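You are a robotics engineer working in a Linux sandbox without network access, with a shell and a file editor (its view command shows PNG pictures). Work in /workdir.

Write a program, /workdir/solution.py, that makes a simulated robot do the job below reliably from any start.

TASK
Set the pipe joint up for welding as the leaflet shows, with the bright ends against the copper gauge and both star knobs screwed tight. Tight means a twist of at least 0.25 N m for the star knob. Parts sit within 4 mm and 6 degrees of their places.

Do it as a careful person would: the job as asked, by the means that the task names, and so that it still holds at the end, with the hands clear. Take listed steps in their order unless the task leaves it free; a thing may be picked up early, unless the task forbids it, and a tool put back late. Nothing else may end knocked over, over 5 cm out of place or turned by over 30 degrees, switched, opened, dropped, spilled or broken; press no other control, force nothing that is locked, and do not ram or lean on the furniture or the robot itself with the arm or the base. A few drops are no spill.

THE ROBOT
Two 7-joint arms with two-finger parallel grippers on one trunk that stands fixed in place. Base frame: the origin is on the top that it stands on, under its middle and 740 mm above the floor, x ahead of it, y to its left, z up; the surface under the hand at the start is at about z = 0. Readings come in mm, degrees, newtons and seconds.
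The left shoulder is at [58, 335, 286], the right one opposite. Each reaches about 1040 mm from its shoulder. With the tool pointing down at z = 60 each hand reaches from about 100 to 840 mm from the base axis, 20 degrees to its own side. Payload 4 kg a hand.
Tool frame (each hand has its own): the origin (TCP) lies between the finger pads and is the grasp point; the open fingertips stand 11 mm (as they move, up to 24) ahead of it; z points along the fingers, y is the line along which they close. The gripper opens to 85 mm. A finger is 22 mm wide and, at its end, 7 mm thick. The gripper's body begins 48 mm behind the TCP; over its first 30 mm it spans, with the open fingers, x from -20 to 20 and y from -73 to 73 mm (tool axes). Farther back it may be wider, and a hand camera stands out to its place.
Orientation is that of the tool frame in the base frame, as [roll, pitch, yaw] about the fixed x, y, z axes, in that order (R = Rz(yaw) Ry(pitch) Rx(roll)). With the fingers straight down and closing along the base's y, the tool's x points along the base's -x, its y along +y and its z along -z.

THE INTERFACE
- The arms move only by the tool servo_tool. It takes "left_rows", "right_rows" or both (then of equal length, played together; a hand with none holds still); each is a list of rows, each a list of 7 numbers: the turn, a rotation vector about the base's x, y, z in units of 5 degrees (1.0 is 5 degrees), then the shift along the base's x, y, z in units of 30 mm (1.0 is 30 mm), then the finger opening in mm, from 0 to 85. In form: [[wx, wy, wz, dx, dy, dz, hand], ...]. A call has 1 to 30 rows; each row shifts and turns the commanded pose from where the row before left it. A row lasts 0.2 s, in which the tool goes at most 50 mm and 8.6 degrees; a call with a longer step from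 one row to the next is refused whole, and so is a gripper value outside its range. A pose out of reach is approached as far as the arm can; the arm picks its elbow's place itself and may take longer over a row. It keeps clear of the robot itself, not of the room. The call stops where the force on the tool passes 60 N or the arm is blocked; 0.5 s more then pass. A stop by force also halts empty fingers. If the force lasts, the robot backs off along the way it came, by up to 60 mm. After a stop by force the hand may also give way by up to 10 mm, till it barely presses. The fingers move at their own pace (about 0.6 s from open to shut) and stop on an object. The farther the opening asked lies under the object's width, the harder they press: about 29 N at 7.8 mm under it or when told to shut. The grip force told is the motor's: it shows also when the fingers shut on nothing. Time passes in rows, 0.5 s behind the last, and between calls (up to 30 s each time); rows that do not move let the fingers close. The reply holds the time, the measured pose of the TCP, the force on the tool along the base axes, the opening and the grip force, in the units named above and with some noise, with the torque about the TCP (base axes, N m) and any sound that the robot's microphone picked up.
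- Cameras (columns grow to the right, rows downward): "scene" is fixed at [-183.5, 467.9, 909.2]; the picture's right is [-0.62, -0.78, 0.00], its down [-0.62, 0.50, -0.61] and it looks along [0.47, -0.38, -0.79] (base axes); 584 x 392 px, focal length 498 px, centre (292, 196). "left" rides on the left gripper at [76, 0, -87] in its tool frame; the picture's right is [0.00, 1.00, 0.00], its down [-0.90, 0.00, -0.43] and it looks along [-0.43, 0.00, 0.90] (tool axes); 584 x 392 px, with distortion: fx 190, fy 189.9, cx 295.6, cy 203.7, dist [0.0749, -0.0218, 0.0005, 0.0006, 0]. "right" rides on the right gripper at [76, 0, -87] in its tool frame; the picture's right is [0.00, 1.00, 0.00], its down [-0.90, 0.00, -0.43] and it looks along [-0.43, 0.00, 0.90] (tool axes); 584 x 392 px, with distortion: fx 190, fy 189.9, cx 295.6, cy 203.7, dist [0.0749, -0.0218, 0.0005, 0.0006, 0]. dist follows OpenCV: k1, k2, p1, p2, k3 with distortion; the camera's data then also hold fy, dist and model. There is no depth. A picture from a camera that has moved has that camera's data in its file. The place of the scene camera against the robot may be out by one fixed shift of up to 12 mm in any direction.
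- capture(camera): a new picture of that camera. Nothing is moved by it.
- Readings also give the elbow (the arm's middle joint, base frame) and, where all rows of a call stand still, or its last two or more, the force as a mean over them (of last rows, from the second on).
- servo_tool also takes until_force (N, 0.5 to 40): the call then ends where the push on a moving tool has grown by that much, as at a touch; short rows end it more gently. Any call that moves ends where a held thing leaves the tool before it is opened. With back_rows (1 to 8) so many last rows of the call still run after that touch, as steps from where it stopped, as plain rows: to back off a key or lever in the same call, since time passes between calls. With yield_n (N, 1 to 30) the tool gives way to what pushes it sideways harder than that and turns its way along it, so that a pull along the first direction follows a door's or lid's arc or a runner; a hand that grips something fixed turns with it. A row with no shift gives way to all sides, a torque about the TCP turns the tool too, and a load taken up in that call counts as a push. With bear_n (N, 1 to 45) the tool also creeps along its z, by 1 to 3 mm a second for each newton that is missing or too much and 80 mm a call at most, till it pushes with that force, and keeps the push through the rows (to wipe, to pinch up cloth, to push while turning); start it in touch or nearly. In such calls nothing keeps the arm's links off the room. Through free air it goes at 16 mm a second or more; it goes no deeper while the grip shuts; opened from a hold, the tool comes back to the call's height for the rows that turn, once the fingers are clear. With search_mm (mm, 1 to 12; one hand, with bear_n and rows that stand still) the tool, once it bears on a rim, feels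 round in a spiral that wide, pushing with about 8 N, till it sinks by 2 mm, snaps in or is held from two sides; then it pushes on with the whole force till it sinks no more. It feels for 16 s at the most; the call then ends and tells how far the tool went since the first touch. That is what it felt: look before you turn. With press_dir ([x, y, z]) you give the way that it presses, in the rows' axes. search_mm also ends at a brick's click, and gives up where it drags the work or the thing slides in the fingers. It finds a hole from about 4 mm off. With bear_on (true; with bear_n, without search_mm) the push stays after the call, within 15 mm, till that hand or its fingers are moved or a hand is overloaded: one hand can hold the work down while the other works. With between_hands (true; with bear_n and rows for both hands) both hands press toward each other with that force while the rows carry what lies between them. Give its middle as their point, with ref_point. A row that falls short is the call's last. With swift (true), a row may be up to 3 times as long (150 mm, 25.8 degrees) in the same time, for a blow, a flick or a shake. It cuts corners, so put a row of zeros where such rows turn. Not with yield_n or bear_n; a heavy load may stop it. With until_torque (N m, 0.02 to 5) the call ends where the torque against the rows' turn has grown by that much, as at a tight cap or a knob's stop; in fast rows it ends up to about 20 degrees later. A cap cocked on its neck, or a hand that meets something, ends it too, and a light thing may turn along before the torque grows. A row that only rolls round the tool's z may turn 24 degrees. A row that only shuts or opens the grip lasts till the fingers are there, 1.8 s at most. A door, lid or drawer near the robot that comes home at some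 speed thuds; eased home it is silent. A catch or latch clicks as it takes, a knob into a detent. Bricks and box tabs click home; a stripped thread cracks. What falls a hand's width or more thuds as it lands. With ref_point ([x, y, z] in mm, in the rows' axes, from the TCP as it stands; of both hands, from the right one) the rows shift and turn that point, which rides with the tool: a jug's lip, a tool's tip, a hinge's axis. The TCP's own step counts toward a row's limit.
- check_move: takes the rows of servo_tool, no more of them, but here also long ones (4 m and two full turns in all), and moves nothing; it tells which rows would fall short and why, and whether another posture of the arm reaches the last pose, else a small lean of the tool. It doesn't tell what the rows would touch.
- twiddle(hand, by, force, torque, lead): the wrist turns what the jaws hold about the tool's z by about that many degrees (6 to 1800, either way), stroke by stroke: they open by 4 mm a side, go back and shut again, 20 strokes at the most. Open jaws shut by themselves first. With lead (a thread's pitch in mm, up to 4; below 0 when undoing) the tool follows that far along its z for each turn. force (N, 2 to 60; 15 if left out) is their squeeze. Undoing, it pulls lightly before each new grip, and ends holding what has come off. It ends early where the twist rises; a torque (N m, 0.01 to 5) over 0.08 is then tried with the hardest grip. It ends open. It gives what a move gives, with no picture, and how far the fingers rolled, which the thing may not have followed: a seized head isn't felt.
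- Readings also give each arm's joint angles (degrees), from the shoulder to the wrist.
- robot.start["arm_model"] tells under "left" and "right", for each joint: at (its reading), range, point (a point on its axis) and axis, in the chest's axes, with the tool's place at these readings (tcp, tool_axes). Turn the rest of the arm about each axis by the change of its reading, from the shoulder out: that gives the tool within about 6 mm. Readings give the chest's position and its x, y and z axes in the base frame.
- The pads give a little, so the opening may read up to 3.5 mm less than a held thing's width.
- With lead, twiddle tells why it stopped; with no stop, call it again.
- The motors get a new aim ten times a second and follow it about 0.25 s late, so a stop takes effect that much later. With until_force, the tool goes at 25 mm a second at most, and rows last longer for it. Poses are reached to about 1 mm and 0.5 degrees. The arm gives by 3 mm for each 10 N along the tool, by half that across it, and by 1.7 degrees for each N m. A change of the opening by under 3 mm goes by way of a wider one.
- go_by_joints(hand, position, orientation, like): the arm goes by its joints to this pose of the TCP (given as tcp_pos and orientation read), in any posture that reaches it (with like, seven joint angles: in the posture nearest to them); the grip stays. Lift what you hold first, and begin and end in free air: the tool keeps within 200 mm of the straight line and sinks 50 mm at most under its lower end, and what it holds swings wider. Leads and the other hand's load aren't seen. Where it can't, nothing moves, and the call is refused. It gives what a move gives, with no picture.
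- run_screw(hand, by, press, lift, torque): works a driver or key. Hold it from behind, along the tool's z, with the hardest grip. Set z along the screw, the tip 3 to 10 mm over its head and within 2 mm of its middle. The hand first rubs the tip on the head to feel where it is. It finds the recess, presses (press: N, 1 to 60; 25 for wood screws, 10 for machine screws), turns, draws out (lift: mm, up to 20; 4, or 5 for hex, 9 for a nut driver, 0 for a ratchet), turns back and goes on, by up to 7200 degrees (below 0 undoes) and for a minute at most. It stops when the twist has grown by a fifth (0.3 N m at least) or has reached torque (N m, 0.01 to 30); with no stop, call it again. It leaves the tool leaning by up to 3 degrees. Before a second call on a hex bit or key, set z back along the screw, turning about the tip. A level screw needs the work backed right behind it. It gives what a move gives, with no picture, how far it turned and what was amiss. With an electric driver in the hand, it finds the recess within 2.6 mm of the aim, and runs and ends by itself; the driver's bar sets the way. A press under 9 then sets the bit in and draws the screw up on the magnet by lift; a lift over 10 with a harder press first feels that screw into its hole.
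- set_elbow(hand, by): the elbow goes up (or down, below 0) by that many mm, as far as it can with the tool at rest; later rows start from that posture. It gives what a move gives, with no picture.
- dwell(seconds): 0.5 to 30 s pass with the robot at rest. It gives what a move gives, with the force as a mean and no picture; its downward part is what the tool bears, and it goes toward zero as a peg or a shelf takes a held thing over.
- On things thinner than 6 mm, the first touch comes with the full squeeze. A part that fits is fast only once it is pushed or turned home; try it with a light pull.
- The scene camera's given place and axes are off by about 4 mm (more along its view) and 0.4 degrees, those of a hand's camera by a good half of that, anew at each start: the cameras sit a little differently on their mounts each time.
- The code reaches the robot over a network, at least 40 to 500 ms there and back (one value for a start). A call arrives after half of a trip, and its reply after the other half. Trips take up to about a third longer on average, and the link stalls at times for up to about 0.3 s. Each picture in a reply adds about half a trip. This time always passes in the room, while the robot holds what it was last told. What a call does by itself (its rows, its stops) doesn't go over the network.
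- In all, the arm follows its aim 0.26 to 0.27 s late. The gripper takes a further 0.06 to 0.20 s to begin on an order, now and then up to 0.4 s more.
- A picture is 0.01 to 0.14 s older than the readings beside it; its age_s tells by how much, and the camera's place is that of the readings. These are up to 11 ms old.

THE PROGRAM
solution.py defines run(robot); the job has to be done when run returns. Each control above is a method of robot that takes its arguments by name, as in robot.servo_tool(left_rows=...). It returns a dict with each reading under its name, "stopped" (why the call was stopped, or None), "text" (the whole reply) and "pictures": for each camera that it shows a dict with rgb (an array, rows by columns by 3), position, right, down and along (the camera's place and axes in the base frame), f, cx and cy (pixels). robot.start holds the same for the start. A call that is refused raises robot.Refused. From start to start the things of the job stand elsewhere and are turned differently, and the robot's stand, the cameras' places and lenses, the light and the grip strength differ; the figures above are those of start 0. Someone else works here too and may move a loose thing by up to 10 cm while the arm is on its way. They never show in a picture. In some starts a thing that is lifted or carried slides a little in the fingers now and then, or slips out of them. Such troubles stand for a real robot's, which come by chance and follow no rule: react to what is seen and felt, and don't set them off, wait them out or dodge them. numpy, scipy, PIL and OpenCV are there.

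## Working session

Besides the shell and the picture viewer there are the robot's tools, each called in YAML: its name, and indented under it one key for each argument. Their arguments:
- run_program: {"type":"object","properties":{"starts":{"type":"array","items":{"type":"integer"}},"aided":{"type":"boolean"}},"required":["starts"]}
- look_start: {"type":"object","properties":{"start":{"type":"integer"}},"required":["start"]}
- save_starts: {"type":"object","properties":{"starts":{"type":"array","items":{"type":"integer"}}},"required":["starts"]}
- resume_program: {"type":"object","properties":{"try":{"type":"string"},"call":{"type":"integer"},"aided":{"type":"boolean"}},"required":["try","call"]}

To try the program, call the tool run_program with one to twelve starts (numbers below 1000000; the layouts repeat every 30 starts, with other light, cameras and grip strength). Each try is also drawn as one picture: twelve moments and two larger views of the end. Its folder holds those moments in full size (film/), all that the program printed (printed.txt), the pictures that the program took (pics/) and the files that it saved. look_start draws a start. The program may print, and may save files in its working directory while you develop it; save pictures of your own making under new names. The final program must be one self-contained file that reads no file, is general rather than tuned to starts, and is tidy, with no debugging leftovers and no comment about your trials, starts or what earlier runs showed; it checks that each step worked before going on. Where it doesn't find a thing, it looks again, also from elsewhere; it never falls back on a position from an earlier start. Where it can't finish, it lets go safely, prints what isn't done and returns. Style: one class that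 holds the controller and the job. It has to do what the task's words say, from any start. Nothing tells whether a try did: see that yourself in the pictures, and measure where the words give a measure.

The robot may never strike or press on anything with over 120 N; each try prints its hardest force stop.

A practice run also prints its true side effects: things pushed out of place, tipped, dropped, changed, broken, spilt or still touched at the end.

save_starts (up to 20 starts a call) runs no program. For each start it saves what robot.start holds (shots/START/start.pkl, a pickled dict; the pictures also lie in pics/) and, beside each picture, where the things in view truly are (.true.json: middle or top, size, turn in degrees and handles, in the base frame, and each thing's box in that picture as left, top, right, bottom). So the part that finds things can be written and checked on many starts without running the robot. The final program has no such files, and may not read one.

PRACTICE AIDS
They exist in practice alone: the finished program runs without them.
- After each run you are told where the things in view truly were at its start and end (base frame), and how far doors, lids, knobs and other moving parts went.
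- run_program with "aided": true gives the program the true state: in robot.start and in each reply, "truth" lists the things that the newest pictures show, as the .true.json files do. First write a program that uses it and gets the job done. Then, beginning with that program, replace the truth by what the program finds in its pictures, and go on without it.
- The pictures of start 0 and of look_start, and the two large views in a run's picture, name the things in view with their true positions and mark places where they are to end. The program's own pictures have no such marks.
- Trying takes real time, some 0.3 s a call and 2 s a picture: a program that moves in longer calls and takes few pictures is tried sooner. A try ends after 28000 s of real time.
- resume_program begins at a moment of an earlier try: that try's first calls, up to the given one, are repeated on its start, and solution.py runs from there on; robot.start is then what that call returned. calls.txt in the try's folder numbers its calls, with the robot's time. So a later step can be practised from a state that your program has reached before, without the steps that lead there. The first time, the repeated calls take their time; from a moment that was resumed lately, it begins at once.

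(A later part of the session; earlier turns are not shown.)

```bash
cd /workdir && sed -n 1,420p src/e_job.py
```

```text
# ---------------------------------------------------------------- the job

OTHER = {"left": "right", "right": "left"}
SIGHTS = unit(np.array([(u, v, 1) for u in (0, -0.6, 0.6) for v in (-0.15, -0.55)]))
SURVEY = np.array([(-170, 0, 0), (-190, 300, 0), (-20, 420, 0), (130, 330, 0),
                   (110, 0, 0), (130, -330, 0), (-20, -420, 0), (-190, -300, 0)], float)
STANDOFF = 40
PUSH = 60
SURE = 0.62
MOVE_FEE = 8
PATIENCE = 24


class PipeJointJob:
    """Finds the fixture and its parts with the cameras and puts the joint together."""

    def __init__(self, robot):
        self.robot = robot
        self.readings = robot.start
        self.opening = dict.fromkeys(HANDS, 85.0)
        self.held = dict.fromkeys(HANDS)
        self.tints = {}
        self.mounts = {camera: np.eye(4) for camera in HANDS + ("scene",)}
        self.plate, self.has_bearings, self.sure = None, False, SURE
        self.loose, self.placed, self.decoys, self.tried = [], [], [], []
        self.heights = np.full(CELLS.shape[:2], UNSEEN, np.float32)
        self.views = [self.view_of(camera, picture) for camera, picture in robot.start["pictures"].items()]
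        self.fine = self.field = self.margins = self.parking = None
        self.update_map(self.views)

    # ------------------------------------------------------------ moving

    def command(self, control, **arguments):
        """Calls a control of the robot and keeps its readings; returns why it stopped, if it did."""
        self.readings = getattr(self.robot, control)(**arguments)
        return self.readings["stopped"]

    def tool(self, hand):
        return tool_pose(self.readings, hand)

    def joints(self, hand):
        return np.array(self.readings[hand + "_joint angles"], float)

    def balls(self, hand, joints=None):
        """An arm from above its shoulder on, with what it holds, as it stands or in one or many postures."""
        joints = self.joints(hand) if joints is None else joints
        centres, radii = arm_balls(hand, joints)
        load = self.held[hand]
        if load is not None:
            corners = apply(arm_frames(hand, joints)[2] @ load.hold, load.kind.bounds)
            centres, radii = np.concatenate([centres, corners], -2), np.r_[radii, np.full(8, 10)]
        return centres[..., 3:, :], radii[3:]

    def room_for(self, hand, joints, other):
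        """The least gap between an arm and the room or the balls of the other arm."""
        balls = self.balls(hand, joints)
        return np.minimum(room_around(self.field, balls), gap_between(balls, other) - 15)

    def route(self, hand, goal):
        """Postures that lead to a goal clear of everything, or None."""
        nodes, other = waypoints(hand, self.joints(hand), goal), self.balls(OTHER[hand])
        rooms = self.room_for(hand, nodes, other)

        def clear(steps, wanted):
            near_ends = rooms[:2] - 6 + wanted / 60 * np.abs(steps[:, None] - nodes[:2]).max(2)
            return self.room_for(hand, steps, other) > np.minimum(near_ends.min(1), wanted)

        for wanted in (20, 5) if rooms[1] > -10 else ():
            usable = clear(nodes, wanted)
            lengths = (cdist(nodes, nodes, w=(2, 2, 1, 1, 0.5, 0.5, 0.2)) + 30) * np.outer(usable, usable)
            for _ in range(150):
                following, path = dijkstra(lengths, indices=1, return_predecessors=True)[1], [0]
                if following[0] < 0:
                    break
                while path[-1] != 1:
                    path.append(following[path[-1]])
                blocked = [(a, b) for a, b in zip(path, path[1:]) if not clear(np.linspace(
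                    nodes[a], nodes[b], int(np.abs(nodes[b] - nodes[a]).max() / 2.5) + 2), wanted).all()]
                if not blocked:
                    return nodes[path]
                for a, b in blocked:
                    lengths[a, b] = lengths[b, a] = 0
        return None

    def follow(self, hand, path):
        """Goes through postures by the joints, in short hops."""
        for a, b in zip(path, path[1:]):
            for joints in np.linspace(a, b, int(np.abs(b - a)[:6].max() / 55) + 2)[1:]:
                pose = arm_frames(hand, joints)[2]
                angles = Rotation.from_matrix(pose[:3, :3]).as_euler("xyz", degrees=True)
                stopped = self.command("go_by_joints", hand=hand, position=pose[:3, 3].tolist(),
                                       orientation=angles.tolist(), like=joints.tolist())
                if stopped:
                    raise RuntimeError(f"the {hand} arm was stopped on its way: {stopped}")

    def rest(self, hand):
        """Folds an arm up, after the other one if that lies across its way."""
        for each in (hand, OTHER[hand], hand):
            done = np.abs(self.parking[each] - self.joints(each))[[1, 3, 5]].max() < 10
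            path = None if done else self.route(each, self.parking[each])
            if path is not None:
                self.follow(each, path)
            if each == hand and (done or path is not None):
                return
        raise RuntimeError(f"the {hand} arm has no clear way to its rest")

    def travel(self, hand, tool):
        """Brings the tool to a pose in free air; an idle arm that is in the way folds up first."""
        if tool is None:
            raise RuntimeError(f"there is no room for the {hand} hand")
        goal, other = posture(hand, tool), OTHER[hand]
        path = self.route(hand, goal)
        crowded = gap_between(self.balls(hand, goal), self.balls(other)) < 60
        crossed = (self.tool(other)[1, 3] - tool[1, 3]) * SIDE[hand] > 0
        if (path is None or crowded or crossed) and self.held[other] is None:
            self.rest(other)
            path = self.route(hand, goal)
        if path is None:
            raise RuntimeError(f"the {hand} arm has no clear way")
        self.follow(hand, path)

    def glide(self, hand, goal, step=30.0, **guards):
        """Moves the tool straight to a pose, by rows of that many mm; returns why it stopped, if it did."""
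        now = self.tool(hand)
        way, spin = goal[:3, 3] - now[:3, 3], rotvec(goal @ inv(now))
        count = int(max(norm(way) / step, norm(spin) / 6)) + 1
        row = [*(spin / count / 5).tolist(), *(way / count / 30).tolist(), self.opening[hand]]
        for done in range(0, count, 30):
            stopped = self.command("servo_tool", **{hand + "_rows": [row] * min(30, count - done)}, **guards)
            if stopped:
                return stopped
        return None

    def align(self, hand, goal, step=30.0, **guards):
        """Glides to a pose in free air and corrects what is left."""
        for _ in range(3):
            stopped = self.glide(hand, goal, step, **guards)
            if stopped:
                raise RuntimeError(f"the {hand} hand was stopped: {stopped}")
            distance, angle = apart(self.tool(hand), goal)
            if distance < 0.5 and angle < 0.35:
                return
        if distance > 3 or angle > 2:
            raise RuntimeError(f"the {hand} hand fell short of its aim")

    def set_fingers(self, hand, opening):
        self.opening[hand] = float(min(opening, 85))
        self.command("servo_tool", **{hand + "_rows": [[0, 0, 0, 0, 0, 0, self.opening[hand]]] * 2})

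    def press_down(self, hand, force, **extras):
        rows = [[0, 0, 0, 0, 0, 0, self.opening[hand]]] * 4
        self.command("servo_tool", **{hand + "_rows": rows}, bear_n=force, press_dir=[0, 0, -1], **extras)

    def clear_above(self, hand, tool, least=0):
        """The lowest pose over this one at which the arm and its load are free to travel, or None."""
        tools = np.array([shift(z=height) @ tool for height in range(least, 260, 15)])
        joints = posture(hand, tools)
        reached = np.logical_and.accumulate(np.isfinite(joints[:, 0]))
        free = room_around(self.field, self.balls(hand, joints[reached])) > 10
        return tools[free.argmax()] if free.any() else None

    def rise(self, hand):
        """Lifts the hand, and what it holds, straight up into free air."""
        if room_around(self.field, self.balls(hand)) > 5:
            return
        tool = self.tool(hand)
        above = self.clear_above(hand, tool)
        stopped = self.glide(hand, shift(z=80) @ tool if above is None else above, 20)
        if stopped:
            raise RuntimeError(f"the {hand} hand was stopped as it rose: {stopped}")

    def let_go(self, hand, opening):
        """Opens the fingers a little, draws them back along their line and rises."""
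        self.set_fingers(hand, opening)
        self.held[hand] = None
        self.glide(hand, self.tool(hand) @ shift(z=-STANDOFF), 12)
        self.rise(hand)

    # ------------------------------------------------------------ looking

    def view_of(self, camera, picture):
        """A picture with its camera's pose, its colours and the pixels that the robot leaves free."""
        rgb = np.ascontiguousarray(picture["rgb"], np.uint8)
        table = table_pixels(rgb)
        if len(table) > self.tints.get(camera, (200, None))[0]:
            colour = np.median(table, axis=0)
            self.tints[camera] = len(table), TABLE_TINT * colour[1] / colour
        lens = np.array([[picture["f"], 0, picture["cx"]], [0, picture.get("fy", picture["f"]), picture["cy"]], [0, 0, 1]])
        view = SimpleNamespace(camera=camera, rgb=rgb, screens=(), lens=lens, dist=np.array(picture.get("dist", np.zeros(5)), float),
                               nominal=camera_pose(picture), pose=camera_pose(picture) @ self.mounts[camera],
                               colours=colour_maps(rgb.astype(np.float32), self.tints.get(camera, (0, np.ones(3)))[1]))
        view.free = np.where(silhouette(view, robot_solids(self.readings, camera), 2), 0, 255).astype(np.uint8)
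        return view

    def look(self, camera):
        return self.view_of(camera, self.robot.capture(camera=camera)["pictures"][camera])

    def viewpoints(self, point, distance, slant, hands, earlier):
        """Tool poses from which a camera sees a point, the best first: (hand, pose, joints, eye)."""
        yaw, lean, sight, farther = (grid.ravel() for grid in np.meshgrid(
            range(0, 360, 30), range(-60, 46, 15), range(len(SIGHTS)), (1, 1.25, 1.6)))
        tools = pointing_down(yaw, lean)
        cameras = tools @ CAMERA_IN_TOOL
        rays = np.einsum("nij,nj->ni", cameras[:, :3, :3], SIGHTS[sight])
        eyes = point - distance * farther[:, None] * rays
        tools[:, :3, 3] = eyes - cameras[:, :3, 3]
        costs = ((angle_of(-rays[:, 2]) - slant) / 15) ** 2 + 3 * (1 - SIGHTS[sight, 2]) + (lean / 60) ** 2 + 5 * (farther - 1)
        for view in earlier:
            costs += 4 * np.exp(-(norm(rays - unit(point - view.pose[:3, 3]), axis=1) / 0.6) ** 2)
            costs += (cameras[:, :3, 0] @ view.pose[:3, 0]).clip(0) ** 2
        options = []
        for hand in hands:
            joints = posture(hand, tools)
            way = np.abs(joints - self.joints(hand))
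            totals = costs + strain(joints) + way.max(1) / 120 + way[:, 0] / 60
            options += [(totals[i], hand, tools[i], joints[i], eyes[i]) for i in np.flatnonzero(totals < 20)]
        return [option[1:] for option in sorted(options, key=FIRST)]

    def inspect(self, point, distance, slant, hands=HANDS, earlier=()):
        """Pictures a point from about that distance and slant, unlike the earlier views; None if it cannot."""
        others = {hand: self.balls(OTHER[hand], None if self.held[OTHER[hand]] else self.parking[OTHER[hand]]) for hand in hands}
        tries = 0
        for hand, tool, joints, eye in self.viewpoints(point, distance, slant, hands, earlier):
            line = np.linspace(eye, point + 100 * unit(eye - point), 12), np.zeros(12)
            hidden = (height_under(self.fine, line[0]) > np.maximum(line[0][:, 2], UNSEEN)).any()
            if hidden or gap_between(line, others[hand]) < 5 or self.room_for(hand, joints, others[hand]) < 15:
                continue
            try:
                self.travel(hand, tool)
                if self.held[OTHER[hand]] is None and gap_between(line, self.balls(OTHER[hand])) < 50:
                    self.rest(OTHER[hand])
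                return self.look(hand)
            except (RuntimeError, self.robot.Refused) as trouble:
                tries += 1
                self.note(trouble)
                if tries > 3:
                    break
        return None

    def note(self, *what):
        pass

    def update_map(self, views=(), without=None):
        """Takes new views into the map and puts the fixture and the parts on it; the fingers may come near one part."""
        parts = self.loose + self.placed
        for view in views:
            carve(self.heights, view, self.plate, parts)
        fixed = STANDS + [apply(self.plate, solid) for solid in [PLATE] + FITTINGS if self.plate is not None]
        self.fine = relief(self.heights, fixed + solids_of(part for part in parts if part is not without))
        self.field = distance_field(self.fine if without is None else relief(self.heights, fixed + solids_of(parts)))
        self.margins = list(itertools.accumulate((2, 3, 5), lambda fine, by: cv2.dilate(fine, disc(by)), initial=self.fine))[1:]
        folded = FOLDED + np.outer(range(-60, 41, 20), np.eye(7)[0])
        self.parking = {hand: folded[np.argmax(room_around(self.field, self.balls(hand, folded)).clip(max=30)
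                                               - np.abs(folded[:, 0] + 20) / 10)] for hand in HANDS}

    def survey(self, spots, distance):
        """Pictures these spots from above."""
        for spot in spots:
            view = self.inspect(np.r_[spot[:2], 0], distance, 10)
            if view is not None:
                self.views.append(view)
                self.update_map([view])

    def find_plate(self):
        for spots in ([], [(330, 0)], [(330, -300)], [(330, 300)], [(550, -150), (550, 150)]):
            self.survey(spots, 420)
            rough = guess_plate(self.views)
            if rough is None:
                continue
            self.survey([rough[:3, 3]], 380)
            self.plate = guess_plate(self.views[-1:])
            if self.plate is not None:
                self.update_map(self.views[-1:])
                return
        raise RuntimeError("the fixture plate was not found")

    def calibrate(self):
        """Measures the plate's pose, and how the cameras sit on the hands, by the plate's holes."""
        sightings = []
        for hand in HANDS:
            views = []
            for x, y in ((0, 0), (-20, 40), (-20, -40), (20, 0), (0, 0)):
                view = self.inspect(apply(self.plate, (x, y, 0)), 230, 20, [hand], views)
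                if view is not None:
                    views.append(view)
                    sightings.append((view, *measure_holes(view, self.plate)))
                if sum(len(holes) >= 8 for each, holes, _ in sightings if each.camera == hand) == 3:
                    break
            self.views += views
        if sum(len(holes) >= 8 for _, holes, _ in sightings) < 2:
            raise RuntimeError("the plate's holes could not be measured")
        rough, spread = self.plate, np.r_[20, 20, 0.15, 0.03, 0.03, 5, np.tile([3, 3, 3, 0.3, 0.3, 0.3], 2)]

        def misfit(values):
            self.plate = rough @ nudge(values[:6])
            self.mounts.update(left=nudge(values[6:12]), right=nudge(values[12:]))
            for view in self.views:
                view.pose = view.nominal @ self.mounts[view.camera]
            gaps = [(project(view, apply(self.plate, holes)) - pixels).ravel() for view, holes, pixels in sightings]
            return np.r_[np.concatenate(gaps) / 0.5, values / spread]

        solved = least_squares(misfit, np.zeros(18), loss="soft_l1", x_scale=spread)
        gaps = misfit(solved.x)
        self.note("calibrated", [len(h) for _, h, _ in sightings], solved.x, round(np.sqrt(np.mean(gaps[:-18] ** 2)) * 0.5, 2), self.plate[:3, 3], heading(self.plate[:2, 0]))

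    def screens(self, point, but):
        """The solids near a point that can hide a part."""
        others = [part for part in self.loose + self.placed
                  if all(part is not other for other in but) and norm(middle_of(part.kind, part.pose) - point) < 160]
        near_plate = norm(self.plate[:3, 3] - point) < 260
        return solids_of(others) + [apply(self.plate, solid) for solid in [PLATE] + FITTINGS if near_plate]

    def missing(self, kind, parts):
        return len(kind.places) - sum(part.kind is kind for part in parts)

    def take_stock(self, kinds, views, newest):
        """Searches pictures for those parts that are not accounted for; returns whether all are now."""
        lowest = cv2.erode(self.fine, np.ones((81, 81)))

        def could_lie_at(spot):
            return height_under(lowest, spot) <= PLATE_TOP + 1 and height_under(self.fine, spot) <= UNSEEN and (
                np.abs(apply(inv(self.plate), spot)[:2]) < (450, 700)).all()

        for kind in kinds:
            for part in search(kind, views, newest, could_lie_at) if self.missing(kind, self.loose + self.placed) else ():
                decoys = [decoy for decoy in self.decoys if decoy.kind is kind and part.score < 0.8]
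                if part.score > self.sure and self.missing(kind, self.loose + self.placed) and not any(
                        overlap(part, other) for other in self.loose + self.placed + decoys):
                    self.loose.insert(0, part)
                    self.note("found", kind.name, middle_of(kind, part.pose), round(part.score, 2))
        return not any(self.missing(kind, self.loose + self.placed) for kind in kinds)

    def hunt(self, kinds, views):
        """Adds pictures of the bench from ever new sides until all parts of these kinds are found; returns if they are."""
        newest = len(views)
        for spot in apply(self.plate, np.vstack([SURVEY, SURVEY])):
            if newest and self.take_stock(kinds, views, newest):
                return True
            view = self.inspect(spot, 330, 30, HANDS, nearest_views(views, spot, 3))
            newest = int(view is not None)
            views += [view] * newest
        return False

    def locate(self, part):
        """Measures a loose part from close by; it may have been moved."""
        kind, spot, views = part.kind, middle_of(part.kind, part.pose), []
        for _ in range(5):
            view = self.inspect(spot, 200, 30, HANDS, views[-2:])
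            if view is None:
                break
            views.append(view)
            if len(views) < 2:
                continue
            alike = [other for other in self.loose if other.kind is kind]
            found = search(kind, screened(views[-3:], self.screens(spot, alike)), 2, lambda at: norm(at - spot) < 190)
            self.note("locate", kind.name, spot, [(middle_of(kind, each.pose), round(each.score, 2)) for each in found[:3]])
            found = [each for each in found if each.score > self.sure and not any(
                overlap(each, other) for other in self.loose + self.placed if other is not part)]
            if not found:
                continue
            nearest = min(found, key=lambda each: norm(middle_of(kind, each.pose) - spot))
            moved = norm(middle_of(kind, nearest.pose) - spot)
            part.pose, spot = nearest.pose, middle_of(kind, nearest.pose)
            if moved < 40:
                self.refresh_map(part, views[-2:])
                return
            views = views[-1:]
        self.loose = [other for other in self.loose if other is not part]
        self.decoys.append(part)
        raise RuntimeError(f"the {kind.name} is not where it was expected")

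    def refresh_map(self, part, views):
        """Maps the ground round a part anew, in case something has been put there."""
        near = np.nonzero(norm(CELLS - middle_of(part.kind, part.pose)[:2], axis=2) < 90)
        ground = np.c_[CELLS[near], self.heights[near]]
        seen = tuple(index[np.all([visible(view, ground) for view in views], axis=0)] for index in near)
        self.heights[seen] = np.maximum(self.heights[seen], 45)
        self.update_map(views, without=part)

    # ------------------------------------------------------------ planning

    def crowding(self, hand, tool, width, opening):
        """A cost for how near the hand comes to things at a pose and on its way there; endless if it would touch."""
        points = np.vstack([apply(tool @ shift(z=-back), hand_points(width, opening)) for back in (0, STANDOFF / 2, STANDOFF)])
        free = sum(over(margin, points) for margin in self.margins)
        if not free or np.isnan(posture(hand, np.array([tool, shift(z=110) @ tool]))).any():
            return np.inf
        centres, radii = (values[3:] for values in arm_balls(hand, posture(hand, tool)))
        if (room_around(self.field, (centres[:-7], radii[:-7])) < 5
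                or gap_between((centres, radii), arm_balls(OTHER[hand], self.parking[OTHER[hand]])) < 10
                or self.clear_above(hand, tool @ shift(z=-STANDOFF)) is None):
            return np.inf
        tried = sum(4 for other, pose in self.tried if other == hand and np.less(apart(pose, tool), (8, 20)).all())
        return (3, 0.7, 0)[free - 1] + tried

    def best_stance(self, hand, tools, width, spares, extras=0):
        """The cheapest of these tool poses in which the hand fits: (cost, pose, opening); the cost is endless if none is."""
        costs, best = awkwardness(hand, tools) + extras, (np.inf, None, None)
        for index, (rank, spare) in itertools.product(np.argsort(costs), enumerate(spares)):
            cost, opening = costs[index] + rank ** 2, min(width + spare, 85)
            if cost < best[0]:
                best = min(best, (cost + self.crowding(hand, tools[index], width, opening), tools[index], opening), key=FIRST)
        return best

    def rough_costs(self, kind, pose):
        """The least that each grasp (all holds of one hand, then of the other) can cost on a part at a pose."""
        tools = pose @ kind.twins[:, None] @ kind.holds.tools
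        twins, holds = np.nonzero(tools[..., 2, 2] < 0.05)
        costs = np.full((2, *tools.shape[:2]), np.inf)
        costs[:, twins, holds] = [awkwardness(hand, tools[twins, holds]) for hand in HANDS]
        twins, holds = np.nonzero(np.isfinite(costs).any(0))
        costs[:, twins, holds] += np.where(over(self.margins[0], apply(tools[twins, holds], kind.holds.corners[holds])), 0, np.inf)
        return costs.min(1).ravel()

    def first_move(self, part, rests, limit):
        """The first of the cheapest moves that take a part to an open place, by way of these rests if need be."""
        kind, holds, places = part.kind, part.kind.holds, self.open_places(part.kind)
        poses, ends = [part.pose] + places + rests, [False] + [True] * len(places) + [False] * len(rests)
```

```bash
cd /workdir && sed -n 420,790p src/e_job.py
```

```text
        poses, ends = [part.pose] + places + rests, [False] + [True] * len(places) + [False] * len(rests)
        grasps = list(itertools.product(HANDS, range(len(holds.costs))))
        fees = [MOVE_FEE + holds.costs[hold] + norm(part.pose[:2, 3] - SHOULDER[hand][:2]) / 250 for hand, hold in grasps]
        costs, stances = np.array([self.rough_costs(kind, pose) for pose in poses]), {}
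        while True:
            total, chain = cheapest_chain(costs, np.array(fees), ends)
            unchecked = [step for step in chain if step not in stances]
            if total > limit:
                return None
            if not unchecked:
                break
            pose, grasp = step = min(unchecked)
            hand, hold = grasps[grasp]
            stances[step] = self.best_stance(hand, poses[pose] @ kind.twins @ holds.tools[hold], holds.widths[hold],
                                             (7,) if ends[pose] else (18, 9, 5))
            costs[step] = stances[step][0]
        (hand, hold), (_, pick, opening), put = grasps[chain[0][1]], stances[chain[0]], stances[chain[1]][1]
        in_tool = inv(holds.tools[hold])
        self.note("plan", kind.name, hand, len(chain) // 2, np.array([total] + [costs[step] for step in chain]), holds.widths[hold], opening, pick[:3, 2], put[:3, 2], len(stances))
        return SimpleNamespace(kind=kind, hand=hand, hold=in_tool, width=holds.widths[hold], opening=opening, pick=pick,
                               source=pick @ in_tool, goal=put @ in_tool, final=len(chain) == 2, tries=0)

    def plan(self, part):
        """A handy move straight to a part's place, or else the best one by way of the table; None if there is none."""
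        return self.first_move(part, [], MOVE_FEE + 13) or self.first_move(part, self.rests(part.kind, part.kind.rests), 90)

    def open_places(self, kind):
        """The poses in which a part of this kind is still wanted on the plate."""
        return [self.plate @ place for place in kind.places if not any(
            part.kind is kind and misplaced(kind, part.pose, self.plate @ place)[0] < 20 for part in self.placed)]

    def rests(self, kind, ups):
        """Poses in which a part can lie, with these directions up, on free patches of the table."""
        room = CELL * ndimage.distance_transform_edt(self.fine[::CELL, ::CELL] == 0)
        reach = np.array([norm(CELLS - SHOULDER[hand][:2], axis=2) for hand in HANDS])
        merit = np.minimum(room, 90) - 0.3 * (np.abs(reach - 460) - 100).clip(0).min(0) - reach.max(0) / 20
        free, poses = (room > norm(kind.corners - kind.middle, axis=1).max() + 10) & (CELLS[..., 0] > 100), []
        for _ in range(5):
            if free.any():
                spot = CELLS[free][merit[free].argmax()]
                free &= norm(CELLS - spot, axis=2) > 150
                poses += [shift(*spot) @ turn(z=yaw) @ lying(kind, up) for up in ups for yaw in range(0, 360, 30)]
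        return poses

    def aim(self, hand, goals):
        """The handiest tool pose that puts the held part, as it now sits in the fingers, at one of the goals, or None."""
        load, now = self.held[hand], self.tool(hand)
        tools = (np.reshape(goals, (-1, 1, 4, 4)) @ load.kind.twins @ inv(load.hold)).reshape(-1, 4, 4)
        turns = angle_of(((tools[:, :3, :3] * now[:3, :3]).sum((1, 2)) - 1) / 2)
        tool = self.best_stance(hand, shift(z=3) @ tools, load.width, (4,),
                                turns / 15 + norm(tools[:, :2, 3] - now[:2, 3], axis=1) / 30)[1]
        return None if tool is None else shift(z=-3) @ tool

    # ------------------------------------------------------------ handling

    def still_holds(self, hand):
        return abs(self.readings[hand + "_opening"] - self.held[hand].width + 0.5) < min(4.5, 0.5 * self.held[hand].width)

    def check_hold(self, hand):
        if not self.still_holds(hand):
            raise RuntimeError(f"the {self.held[hand].kind.name} is not in the {hand} hand as it was")

    def check_unmoved(self, hand, part):
        """Takes a last look at a part that the hand is about to take."""
        views = screened([self.look(hand)], self.screens(middle_of(part.kind, part.pose), [part]))
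        seen = fit(part.kind, part.pose, views, (3, 3, 0.2, 0.2, 0.2, 2), reaches=(6, 4, 2, 2))
        score = agreement(part.kind, seen, views * 2)
        self.note("last look", np.array(misplaced(part.kind, seen, part.pose)), round(score, 2))
        if score < self.sure - 0.27 or misplaced(part.kind, seen, part.pose)[0] > 3.5:
            raise RuntimeError(f"the {part.kind.name} is no longer where it was")

    def pick_up(self, part, move):
        """Takes a part and lifts it; for one that lies flat, the fingertips go down to the ground."""
        hand, standoff = move.hand, move.pick @ shift(z=-STANDOFF)
        self.tried.append((hand, move.pick))
        self.travel(hand, self.clear_above(hand, standoff))
        self.set_fingers(hand, move.opening)
        self.align(hand, standoff, until_force=8)
        self.check_unmoved(hand, part)
        stopped = self.glide(hand, move.pick, 5, until_force=4)
        if not stopped and apart(self.tool(hand), move.pick)[0] > 1.5:
            stopped = self.glide(hand, move.pick, 2, until_force=4)
        if apart(self.tool(hand), move.pick)[0] > 6:
            self.let_go(hand, move.opening)
            raise RuntimeError(f"the fingers did not get round the {part.kind.name}: {stopped}")
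        if stopped:
            self.glide(hand, self.tool(hand) @ shift(z=-1.5))
        if np.ptp(apply(part.pose, part.kind.corners)[:, 2]) < 9:
            self.glide(hand, shift(z=-6) @ self.tool(hand), 0.7, until_force=2)
        error = (inv(self.tool(hand)) @ move.pick)[:3, 3]
        self.set_fingers(hand, 0)
        move.hold = shift(error[0], 0, error[2]) @ move.hold
        self.held[hand] = move
        self.note("gripped", self.readings[hand + "_opening"], self.readings[hand + "_gripper_force"], error, self.readings[hand + "_ft_force"])
        if not self.still_holds(hand):
            self.let_go(hand, move.opening)
            raise RuntimeError(f"the grip on the {part.kind.name} failed")
        stopped = self.glide(hand, shift(z=24) @ self.tool(hand), 5, until_force=25)
        if stopped and self.still_holds(hand):
            self.let_go(hand, move.opening)
            raise RuntimeError(f"the {part.kind.name} did not come up: {stopped}")
        self.loose = [other for other in self.loose if other is not part]
        self.update_map()
        self.rise(hand)

    def push_clear(self, part):
        """Pushes a part that no hand can get round toward free ground, with the shut fingers."""
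        points, middle = apply(part.pose, part.kind.filling), middle_of(part.kind, part.pose)
        corners, around = apply(part.pose, part.kind.corners), cv2.dilate(self.fine, np.ones((51, 51)))
        low, options = corners[:, 2].min(), []
        for way in circle(1, 0, count=16):
            track = points + np.linspace(0, PUSH, 7)[:, None, None] * way
            blocked = (height_under(self.fine, track) > track[..., 2] + 4).mean(1)
            cost = 100 * (blocked.max() - blocked[0]) + 10 * (height_under(around, track[-1]) > low + 10).mean()
            behind = middle - way * (((middle - corners) @ way).max() + 15)
            for hand, z, yaw in itertools.product(HANDS, np.arange(low + 3, points[:, 2].max() - 4, 3), range(0, 360, 90)):
                start = shift(*behind[:2], z + fingertip(0)) @ pointing_down(heading(way) + yaw)
                options.append((cost + abs(z - middle[2]) / 10 + awkwardness(hand, start), hand, start, way))
        for cost, hand, start, way in sorted(options, key=FIRST):
            if cost < 25 and all(self.crowding(hand, shift(*far * way) @ start, 0, 0) < 7 for far in np.linspace(0, PUSH, 4)):
                self.note("push", part.kind.name, hand, round(cost, 1), start[:3, 3], way)
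                self.tried.append((hand, start))
                self.travel(hand, self.clear_above(hand, start))
                self.set_fingers(hand, 0)
                self.align(hand, start, 5, until_force=4)
                self.glide(hand, shift(*PUSH * way) @ start, 3, until_force=10)
                part.pose = shift(*(self.tool(hand) - start)[:3, 3]) @ part.pose
                self.update_map()
                self.glide(hand, shift(*-5 * way) @ self.tool(hand))
                self.let_go(hand, 0)
                return
        self.loose.sort(key=lambda other: other is part)
        raise RuntimeError(f"no hand can take the {part.kind.name}")

    def measure_hold(self, hand):
        """Measures with both hands' cameras how a part sits in the fingers; from more sides if it seems to have slid."""
        load, sides = self.held[hand], []
        kind, tool = load.kind, self.tool(hand)
        last = tool @ load.hold
        for _ in range(3):
            side = self.inspect(middle_of(kind, last) - (0, 0, 15), 220, 62, [OTHER[hand]], sides)
            sides += [side] * (side is not None)
            views = screened(sides[-2:] + [self.look(hand)], self.screens(last[:3, 3], []))
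            self.check_hold(hand)
            score, pose = fit_in_fingers(kind, [last, tool @ load.hold], tool @ shift(z=fingertip(load.width) - 8), views)
            steady, last = np.less(misplaced(kind, pose, last), (5, 7)).all(), pose
            self.note("in hand", len(views), round(score, 2), middle_of(kind, inv(tool) @ pose) - middle_of(kind, load.hold), rotvec(inv(tool) @ pose @ inv(load.hold)))
            if score > 0.5 and steady:
                break
        if score < 0.38:
            raise RuntimeError(f"the {kind.name} cannot be made out in the fingers")
        load.hold = inv(tool) @ pose

    def carry(self, hand):
        """Brings the held part over its goal."""
        load = self.held[hand]
        self.travel(hand, self.clear_above(hand, load.goal @ inv(load.hold), load.kind.entry + 5))
        self.check_hold(hand)

    def insert(self, hand, home):
        """Lowers the held part from over its place until the tool is at home; a pipe comes in beside the gauge."""
        load = self.held[hand]
        kind, aside = load.kind, np.eye(4)
        if kind is PIPE:
            inward = load.goal[:3, 2]
            home = shift(*inward * (0.6 if self.missing(PIPE, self.placed) == 1 else -0.2)) @ home
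            aside = shift(*-10 * inward)

        def height():
            return self.tool(hand)[2, 3] - home[2, 3]

        self.align(hand, shift(z=max(height(), kind.entry + 10)) @ aside @ home)
        self.align(hand, shift(z=kind.entry + 4) @ aside @ home, 10, until_force=6)
        if kind is PIPE:
            self.align(hand, shift(z=kind.entry + 2) @ home, 3)
        self.check_hold(hand)
        stopped = self.glide(hand, shift(z=-height() - 3) @ self.tool(hand), 2, until_force=4)
        self.check_hold(hand)
        self.note("touch", self.tool(hand)[:3, 3] - home[:3, 3], self.readings[hand + "_ft_force"], bool(stopped))
        for force, extras in [(8, {}), (8, {})] + [(10, {"search_mm": 4})] * (kind is not PIPE):
            self.press_down(hand, force, **extras)
            self.note("pressed", extras, self.tool(hand)[:3, 3] - home[:3, 3], self.readings[hand + "_ft_force"])
            if height() < 3.5:
                return
        raise RuntimeError(f"the {kind.name} does not go into its place")

    def put_in_place(self, hand):
        """Sets the held part in its place and checks that it sits there."""
        load = self.held[hand]
        self.carry(hand)
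        self.measure_hold(hand)
        home = self.aim(hand, self.open_places(load.kind))
        load.final = home is not None
        if load.final:
            load.goal = home @ load.hold
        if not load.final or apart(home, self.tool(hand))[1] > 25 or norm((home - self.tool(hand))[:2, 3]) > 40:
            raise RuntimeError(f"the {load.kind.name} has slid in the fingers")
        self.insert(hand, home)
        part = SimpleNamespace(kind=load.kind, pose=load.goal, tight=False, turned=0)
        self.placed.append(part)
        self.update_map()
        self.let_go(hand, load.width + 7)
        self.confirm(part)

    def sits_right(self, part, views):
        """Whether the views show a part at its place, rather than high above it or the wrong way round."""
        kind = part.kind
        clear = screened(views, self.screens(middle_of(kind, part.pose), [part]))
        starts = [shift(z=height) @ part.pose for height in (0, 8, 16)] + [part.pose @ turn(x=180)] * (kind is PIPE)
        fits = [fit(kind, start, clear, (2, 2, 2, 2, 2, 2), reaches=(6, 4, 2, 2)) for start in starts]
        scores = [agreement(kind, pose, clear) + 0.05 * (pose is fits[0]) for pose in fits]
        distance, angle = misplaced(kind, fits[np.argmax(scores)], part.pose)
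        self.note("verify", kind.name, np.round(100 * np.array(scores)), middle_of(kind, fits[np.argmax(scores)]) - middle_of(kind, part.pose), round(angle, 1))
        return max(scores) > self.sure - 0.12 and distance < 4 and angle < 5

    def confirm(self, part):
        """Checks a placed part, from further sides if need be; one that sits wrong counts as loose again."""
        views = [self.look(camera) for camera in HANDS]
        for _ in range(4):
            if self.sits_right(part, views[-2:]):
                return
            view = self.inspect(middle_of(part.kind, part.pose), 190, 45, HANDS, views[-2:])
            views += [view] * (view is not None)
        self.placed = [other for other in self.placed if other is not part]
        self.loose.insert(0, part)
        raise RuntimeError(f"the {part.kind.name} does not sit in its place")

    def set_aside(self, hand):
        """Puts the held part down on the table as planned; else wherever it can lie, or where it came from."""
        load = self.held[hand]
        if load.tries > 1:
            as_held = (self.tool(hand) @ load.hold)[2, :3]
            choices = self.rests(load.kind, load.kind.rests), [load.source], self.rests(load.kind, [as_held])
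            tool = next((tool for goals in choices if (tool := self.aim(hand, goals)) is not None), None)
            if tool is None:
                raise RuntimeError(f"there is no spot for the {load.kind.name}")
            load.goal = tool @ load.hold
        self.carry(hand)
        if self.attempt(self.measure_hold, hand) and (tool := self.aim(hand, [load.goal])) is not None:
            self.align(hand, shift(z=max((self.tool(hand) - tool)[2, 3], 20)) @ tool, until_force=8)
        self.check_hold(hand)
        self.lower(hand)

    def lower(self, hand):
        """Lowers the held part until it touches, and lets go."""
        load = self.held[hand]
        self.glide(hand, shift(z=-self.tool(hand)[2, 3]) @ self.tool(hand), 3, until_force=3)
        self.press_down(hand, 4)
        self.loose.insert(0, SimpleNamespace(kind=load.kind, pose=self.tool(hand) @ load.hold))
        self.update_map()
        self.let_go(hand, load.width + 7)

    def put_down(self, hand):
        """Puts the held part in its place, else aside, else down where it is; a lost one is expected under the hand."""
        load = self.held[hand]
        load.tries += 1
        if not self.still_holds(hand):
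            self.set_fingers(hand, 0)
            load.width, load.final = round(self.readings[hand + "_opening"]), False
        if load.width < 2:
            self.held[hand] = None
            spot = middle_of(load.kind, self.tool(hand) @ load.hold)
            self.loose.insert(0, SimpleNamespace(kind=load.kind, pose=shift(*spot[:2]) @ lying(load.kind, load.kind.ups[0])))
        elif load.final and load.tries <= 5:
            self.put_in_place(hand)
        elif load.tries <= 8:
            self.set_aside(hand)
        else:
            self.lower(hand)

    def fetch(self, kind):
        """Picks up a part of a kind, or pushes one to where it can be picked up; one that is missing is sought first."""
        if self.missing(kind, self.loose + self.placed) and not self.hunt([kind], []):
            self.sure, self.decoys = max(self.sure - 0.06, 0.44), []
        part = next((part for part in self.loose if part.kind is kind), None)
        if part is None:
            raise RuntimeError(f"no {kind.name} was found")
        self.locate(part)
        move = self.plan(part)
        if move is None:
            self.push_clear(part)
        else:
            self.pick_up(part, move)

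    def tighten(self, knob):
        """Screws a knob that sits on its stud down until it is tight; one that jams high up is undone again."""
        width = KNOB.holds.widths[0]
        self.update_map(without=knob)
        tools = knob.pose @ shift(z=7) @ pointing_down(np.arange(0, 360, 15)) @ shift(z=-fingertip(width))
        options = [(*self.best_stance(hand, tools, width, (14,), np.abs(np.nan_to_num(posture(hand, tools)[:, 6])) / 40
                                      + norm((self.tool(hand) - knob.pose)[:3, 3]) / 200), hand) for hand in HANDS]
        _, tool, opening, hand = min(options, key=FIRST)
        if tool is None:
            raise RuntimeError("no hand can turn the star knob")
        self.tried.append((hand, tool))
        self.travel(hand, self.clear_above(hand, tool))
        self.set_fingers(hand, opening)
        self.align(hand, tool, 8, until_force=5)
        stopped, travel = None, 360 * THREAD_TRAVEL / THREAD_PITCH
        while not stopped and knob.turned < 2 * travel:
            stopped = self.command("twiddle", hand=hand, by=720, force=15, torque=KNOB_TORQUE, lead=THREAD_PITCH)
            knob.turned += 720 * (not stopped)
            self.note("twiddle", self.tool(hand)[:3, 3] - tool[:3, 3], self.joints(hand)[6], self.readings[hand + "_opening"], self.readings["text"].split("]]")[-1].replace("\n", "; "))
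        knob.tight = "torque" in (stopped or "") and knob.turned > 0.6 * travel
        if "torque" in (stopped or "") and not knob.tight:
            self.command("twiddle", hand=hand, by=-knob.turned - 720, force=30, lead=-THREAD_PITCH)
            self.press_down(hand, 5)
        self.update_map()
        self.let_go(hand, opening)
        if not knob.tight:
            knob.turned *= bool(stopped) and "torque" not in stopped
            self.confirm(knob)
            raise RuntimeError(f"the star knob is not tight: {stopped}")

    # ------------------------------------------------------------ the whole job

    def take_bearings(self):
        """Measures the plate, finds the parts and maps the bench."""
        self.find_plate()
        self.survey(apply(self.plate, SURVEY), 380)
        self.calibrate()
        self.views = [view for view in self.views if view.camera != "scene"]
        self.hunt(LEAFLET_ORDER, self.views)
        self.heights[:] = UNSEEN
        self.update_map(self.views)
        self.views, self.has_bearings = [], True

    def open_steps(self):
        """What is still to do, in the order of the leaflet: (words, action, arguments)."""
        steps = [("find the plate and the parts", self.take_bearings)] * (not self.has_bearings)
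        steps += [(f"put the {load.kind.name} down", self.put_down, hand) for hand, load in self.held.items() if load]
        steps += [("tighten a star knob", self.tighten, part) for part in self.placed if part.kind is KNOB and not part.tight]
        return steps + [(f"place a {kind.name}", self.fetch, kind)
                        for kind in LEAFLET_ORDER for _ in range(self.missing(kind, self.placed))]

    def attempt(self, action, *arguments):
        """Does an action; returns whether it went through."""
        try:
            action(*arguments)
            return True
        except Exception as setback:
            print("setback:", setback)
            self.note("TROUBLE", setback)
            return False

    def run(self):
        """Works through the open steps for as long as they lead on, then frees the hands and folds the arms up."""
        most, patience = 0, PATIENCE
        while self.open_steps() and patience:
            if not self.attempt(*self.open_steps()[0][1:]):
                for hand in HANDS:
                    self.attempt(self.rise, hand)
            done = len(self.placed) + sum(part.tight for part in self.placed)
            if done > most:
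                most, patience, self.sure = done, PATIENCE, SURE
            patience -= 1
        for hand in HANDS:
            for _ in range(10):
                if self.held[hand] is not None:
                    self.attempt(self.put_down, hand)
            self.attempt(self.rest, hand)
        for step in self.open_steps():
            print("not done:", step[0])


def run(robot):
    PipeJointJob(robot).run()
```

```bash
cd /workdir && cat src/z_dev.py build.py lib.py lg t24.py t25.py t26.py
```

```text
import pickle, time, traceback
np.set_printoptions(suppress=True, precision=1, linewidth=200)


DROP, SKIP_TIGHTEN = {}, False
#OPTIONS


class Dev(PipeJointJob):
    def pick_up(self, part, move):
        super().pick_up(part, move)
        n = self.drops.get(part.kind.name, 0)
        self.doomed = self.rng.random() < DROP.get(part.kind.name, 0) and n < 1 + (part.kind is not GAUGE) and sum(self.drops.values()) < 5
        self.drops[part.kind.name] = n + self.doomed

    def follow(self, hand, path):
        if not (self.doomed and self.held[hand]):
            return super().follow(hand, path)
        self.doomed = False
        at = self.rng.random() * (len(path) - 1)
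        k = int(at)
        super().follow(hand, list(path[:k + 1]) + [path[k] + (at - k) * (path[k + 1] - path[k])])
        self.note('INJECT', self.held[hand].kind.name, apply(inv(self.plate), self.tool(hand)[:3, 3]), self.tool(hand)[:3, 3])
        self.set_fingers(hand, self.held[hand].width + 8)
        self.set_fingers(hand, 0)
        raise RuntimeError('injected drop')

    def tighten(self, knob):
        if SKIP_TIGHTEN:
            knob.tight = True
        else:
            super().tighten(knob)

    def __init__(self, robot):
        self.rng, self.drops, self.doomed = np.random.default_rng(int(robot.start['pictures']['scene']['rgb'].sum())), {}, False
        self.count, self.calls = 0, -3
        self.out, self.log = open('record.pkl', 'wb'), open('log.txt', 'w', buffering=1)
        super().__init__(robot)

    def keep(self, *what):
        pickle.dump(what, self.out)
        self.out.flush()

    def note(self, *what):
        self.log.write(' '.join([f"[{self.readings['time_s']:.0f} v{self.count} c{self.calls}]"] + [str(w).replace('np.float64', '').replace('array', '') for w in what]) + '\n')
        if what[0] == 'TROUBLE' and not isinstance(what[1], (RuntimeError, self.robot.Refused)): self.log.write(traceback.format_exc())
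        if what[0] in ('TROUBLE', 'calibrated'): self.keep('mark', what[0], None, None, self.state())

    def view_of(self, camera, picture):
        view = super().view_of(camera, picture)
        self.calls += 1
        view.index = self.count
        self.count += 1
        self.keep('view', camera, dict(picture), {k: v for k, v in self.readings.items() if k != 'pictures'})
        return view

    def state(self):
        parts = lambda ps: [(p.kind.name, p.pose.copy()) for p in ps]
        return dict(view=self.count, loose=parts(self.loose), placed=parts(self.placed), heights=self.heights.astype(np.int16), plate=self.plate, mounts=dict(self.mounts),
                    held={h: l and (l.kind.name, l.hold.copy(), l.width, l.goal) for h, l in self.held.items()}, readings={k: v for k, v in self.readings.items() if k != 'pictures'})

    def plan(self, part):
        self.keep('mark', 'plan', part.kind.name, part.pose.copy(), self.state())
        return super().plan(part)

    def hunt(self, kinds, views):
        self.keep('mark', 'hunt', [k.name for k in kinds], None, self.state())
        found = super().hunt(kinds, views)
        self.note('hunted', found)
        self.misses = getattr(self, 'misses', 0) + (not found)
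        if DROP and self.misses >= 3: raise SystemError
        return found

    def attempt(self, action, *arguments):
        if DROP and getattr(self, 'misses', 0) >= 3: return False
        return super().attempt(action, *arguments)

    def locate(self, part):
        self.keep('mark', 'locate', part.kind.name, part.pose.copy(), self.state())
        return super().locate(part)

    def measure_hold(self, hand):
        self.keep('mark', 'hold', hand, None, self.state())
        return super().measure_hold(hand)

    def sits_right(self, part, views):
        self.keep('mark', 'verify', [v.index for v in views], None, self.state())
        return super().sits_right(part, views)

    def command(self, control, **a):
        self.calls += 1
        stopped = super().command(control, **a)
        for line in self.readings['text'].split('\n'):
            if not line.startswith(('time_s', 'left', 'right', 'chest', 'stopped', 'fingers rolled', 'strokes')): self.note('EXTRA', control, line)
        if stopped and not (a.get('until_force') or a.get('bear_n') or control == 'twiddle'): self.note('STOP', control, stopped)
        if control == 'go_by_joints':
            off = np.abs(self.joints(a['hand']) - a['like']).max()
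            if off > 15: self.note('posture off', a['hand'], np.array(a['like']), self.joints(a['hand']))
        return stopped


def run(robot):
    t0 = time.process_time()
    job = Dev(robot)
    try:
        job.run()
    except Exception:
        print(traceback.format_exc())
    job.note('end; cpu', round(time.process_time() - t0))
    job.keep('mark', 'end', None, None, job.state())
import sys,glob
fs=[f for f in sorted(glob.glob('src/*.py')) if 'dev' in sys.argv or 'z_dev' not in f]
s=''.join(open(f).read() for f in fs)
if len(sys.argv)>2: s=s.replace('#OPTIONS',sys.argv[2])
open('solution.py','w').write(s)
import glob
for f in sorted(glob.glob('src/[a-y]_*.py')): exec(compile(open(f).read(),f,'exec'))
import pickle,mont,time,json
from tab import truth
np.set_printoptions(suppress=True,precision=2,linewidth=190)
def read(path):
    f=open(path+'/record.pkl','rb'); first=pickle.load(f)
    if isinstance(first,dict): return first
    items=[first]
    while True:
        try: items.append(pickle.load(f))
        except Exception: break
    marks=[i[1:] for i in items if i[0]=='mark']
    return dict(record=[i[1:] for i in items if i[0]=='view'],marks=marks,mounts=marks[-1][3]['mounts'],plate=marks[-1][3]['plate'])
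def load(path,only=None):
    """a job with all recorded views"""
    R=read(path); rec=R['record']
    start=dict(rec[0][2]); start['pictures']={c:p for c,p,_ in rec[:3]}
    j=PipeJointJob(SimpleNamespace(start=start,Refused=KeyError)); j.mounts=R['mounts']; j.plate=R['plate']; j.R=R
    j.note=print; j.views=[]
    for i,(c,p,r) in enumerate(rec):
        if only is not None and i not in only: j.views.append(SimpleNamespace(readings=r)); continue
        j.readings=r; v=j.view_of(c,p); v.index=i; v.readings=r; j.views.append(v)
    return j
def true_plate(s):
    p=[t for t in truth(s) if t['name']=='fixture plate'][0]
    return shift(*p['centre'][:2],30)@turn(z=p['yaw']+90)@shift(x=-15)
def draw(v,parts=(),mask=True,pts=()):
    im=v.rgb[:,:,::-1].astype(np.uint8).copy()
    if mask: cv2.drawContours(im,cv2.findContours((v.free>0).astype(np.uint8),cv2.RETR_LIST,cv2.CHAIN_APPROX_NONE)[0],-1,(255,0,255))
    for k,pose in parts:
        for c,P,n in outline(k,pose,v):
            for u in np.round(project(v,apply(pose,P))).astype(int):
                if 0<=u[0]<584 and 0<=u[1]<392: im[u[1],u[0]]=(255,255,0)
    for u in np.round(pts).astype(int):
        if 0<=u[0]<584 and 0<=u[1]<392: im[u[1],u[0]]=(0,255,255)
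    return im
def showmap(fine):
    return cv2.applyColorMap((np.sqrt(np.minimum(fine,400)/400)*255).astype(np.uint8)[::-2,::-2],cv2.COLORMAP_TURBO)
KIND={k.name:k for k in LEAFLET_ORDER}
def restore(j,st):
    mk=lambda ps:[SimpleNamespace(kind=KIND[n],pose=p) for n,p in ps]
    j.loose,j.placed=mk(st['loose']),mk(st['placed']); j.heights=st['heights'].astype(np.float32); j.plate=st['plate']
    j.held={h:l and SimpleNamespace(kind=KIND[l[0]],hold=l[1],width=l[2],goal=l[3]) for h,l in st['held'].items()}
    j.readings=st.get('readings') or j.views[min(st['view'],len(j.views))-1].readings; j.update_map()
def crop(v,parts,c,half=45,sc=3):
    u=project(v,c); o=np.round(u).astype(int)-half
    im=cv2.resize(cv2.getRectSubPix(v.rgb[:,:,::-1].astype(np.uint8),(2*half,2*half),tuple(map(float,o+half-0.5))),None,fx=sc,fy=sc,interpolation=cv2.INTER_CUBIC)
    for k,pose in parts:
        for col,P,n in outline(k,pose,v):
            px=project(v,apply(pose,P)); off,sure,step=probe_edges(v,col,px,n,2)
            for q,of,st,su in zip(px,off,step,sure):
                hit=min(st/.4+.4*su*(col=='grey'),1)*np.exp(-.5*(of/1.1)**4)
                cv2.circle(im,tuple(np.round((q-o+.5)*sc-.5).astype(int)),1,(255,255,0) if hit>.5 else (255,0,255),-1)
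    cv2.putText(im,str(v.index),(2,12),0,.45,(255,255,255))
    return im
#!/bin/bash
# lg run start [pattern] [before] [after]
f=runs/$1_start$2/log.txt
if [ -n "$3" ]; then grep -B${4:-4} -A${5:-6} -E "$3" $f; else cat $f; fi | grep -v EXTRA | sed 's/; the commanded pose.*//; s/  */ /g; s/\[ /[/g' | cut -c1-${W:-190}
# replay the planner on all recorded plan marks
from lib import *
import sys
run=sys.argv[1]
for s in sys.argv[2:]:
    j=load(f'runs/{run}_start{s}',only=())
    j.note=lambda *a:print('   ',*[str(x).replace('array','') for x in a],end=' ')
    for m in j.R['marks']:
        if m[0]!='plan': continue
        restore(j,m[3]); j.held=dict.fromkeys(HANDS); part=[p for p in j.loose if np.allclose(p.pose,m[2])][0]; j.update_map(without=part)
        t=time.time(); mv=j.plan(part); print(s,'' if mv else ('NONE',m[1]),round(time.time()-t,1))
from lib import *
R=read('runs/011_start13'); m=[m for m in R['marks'] if m[0]=='plan'][-1]; n=m[3]['view']
j=load('runs/011_start13',only=(n-2,n-1))
j.note=lambda *a:print('   ',*[str(x).replace('array','') for x in a])
restore(j,m[3]); part=[p for p in j.loose if np.allclose(p.pose,m[2])][0]; j.refresh_map(part,j.views[n-2:n])
c=middle_of(PIN,part.pose)
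o=(c[:2]-MAP_CORNER).astype(int)-80
im=cv2.applyColorMap(np.minimum(j.fine[o[0]:o[0]+160,o[1]:o[1]+160]*4,255).astype(np.uint8),cv2.COLORMAP_TURBO)
for p in apply(part.pose,PIN.corners): im[tuple((p[:2]-MAP_CORNER).astype(int)-o)]=255
cv2.imwrite('v/a.png',np.hstack([cv2.resize(im[::-1,::-1],None,fx=2,fy=2,interpolation=0)]+[crop(v,[(PIN,part.pose)],c,40,4) for v in j.views[n-2:n]]))
j.plan(part)
j.travel=lambda *a:1/0
t=time.time()
try: j.push_clear(part)
except Exception as e: print(repr(e),time.time()-t)
# crops of the views round a point: run start x y z views...
from lib import *
import sys
ims=[]
for a in sys.argv[2:]:
    s,c,vs=a.split(':'); c=np.array(eval(c),float); vs=eval('['+vs+']')
    j=load(f'runs/{sys.argv[1]}_start{s}',only=vs)
    ims+=[crop(j.views[i],[],c,80,2) for i in vs]
mont.mont(ims,4,'v/m.png')
```

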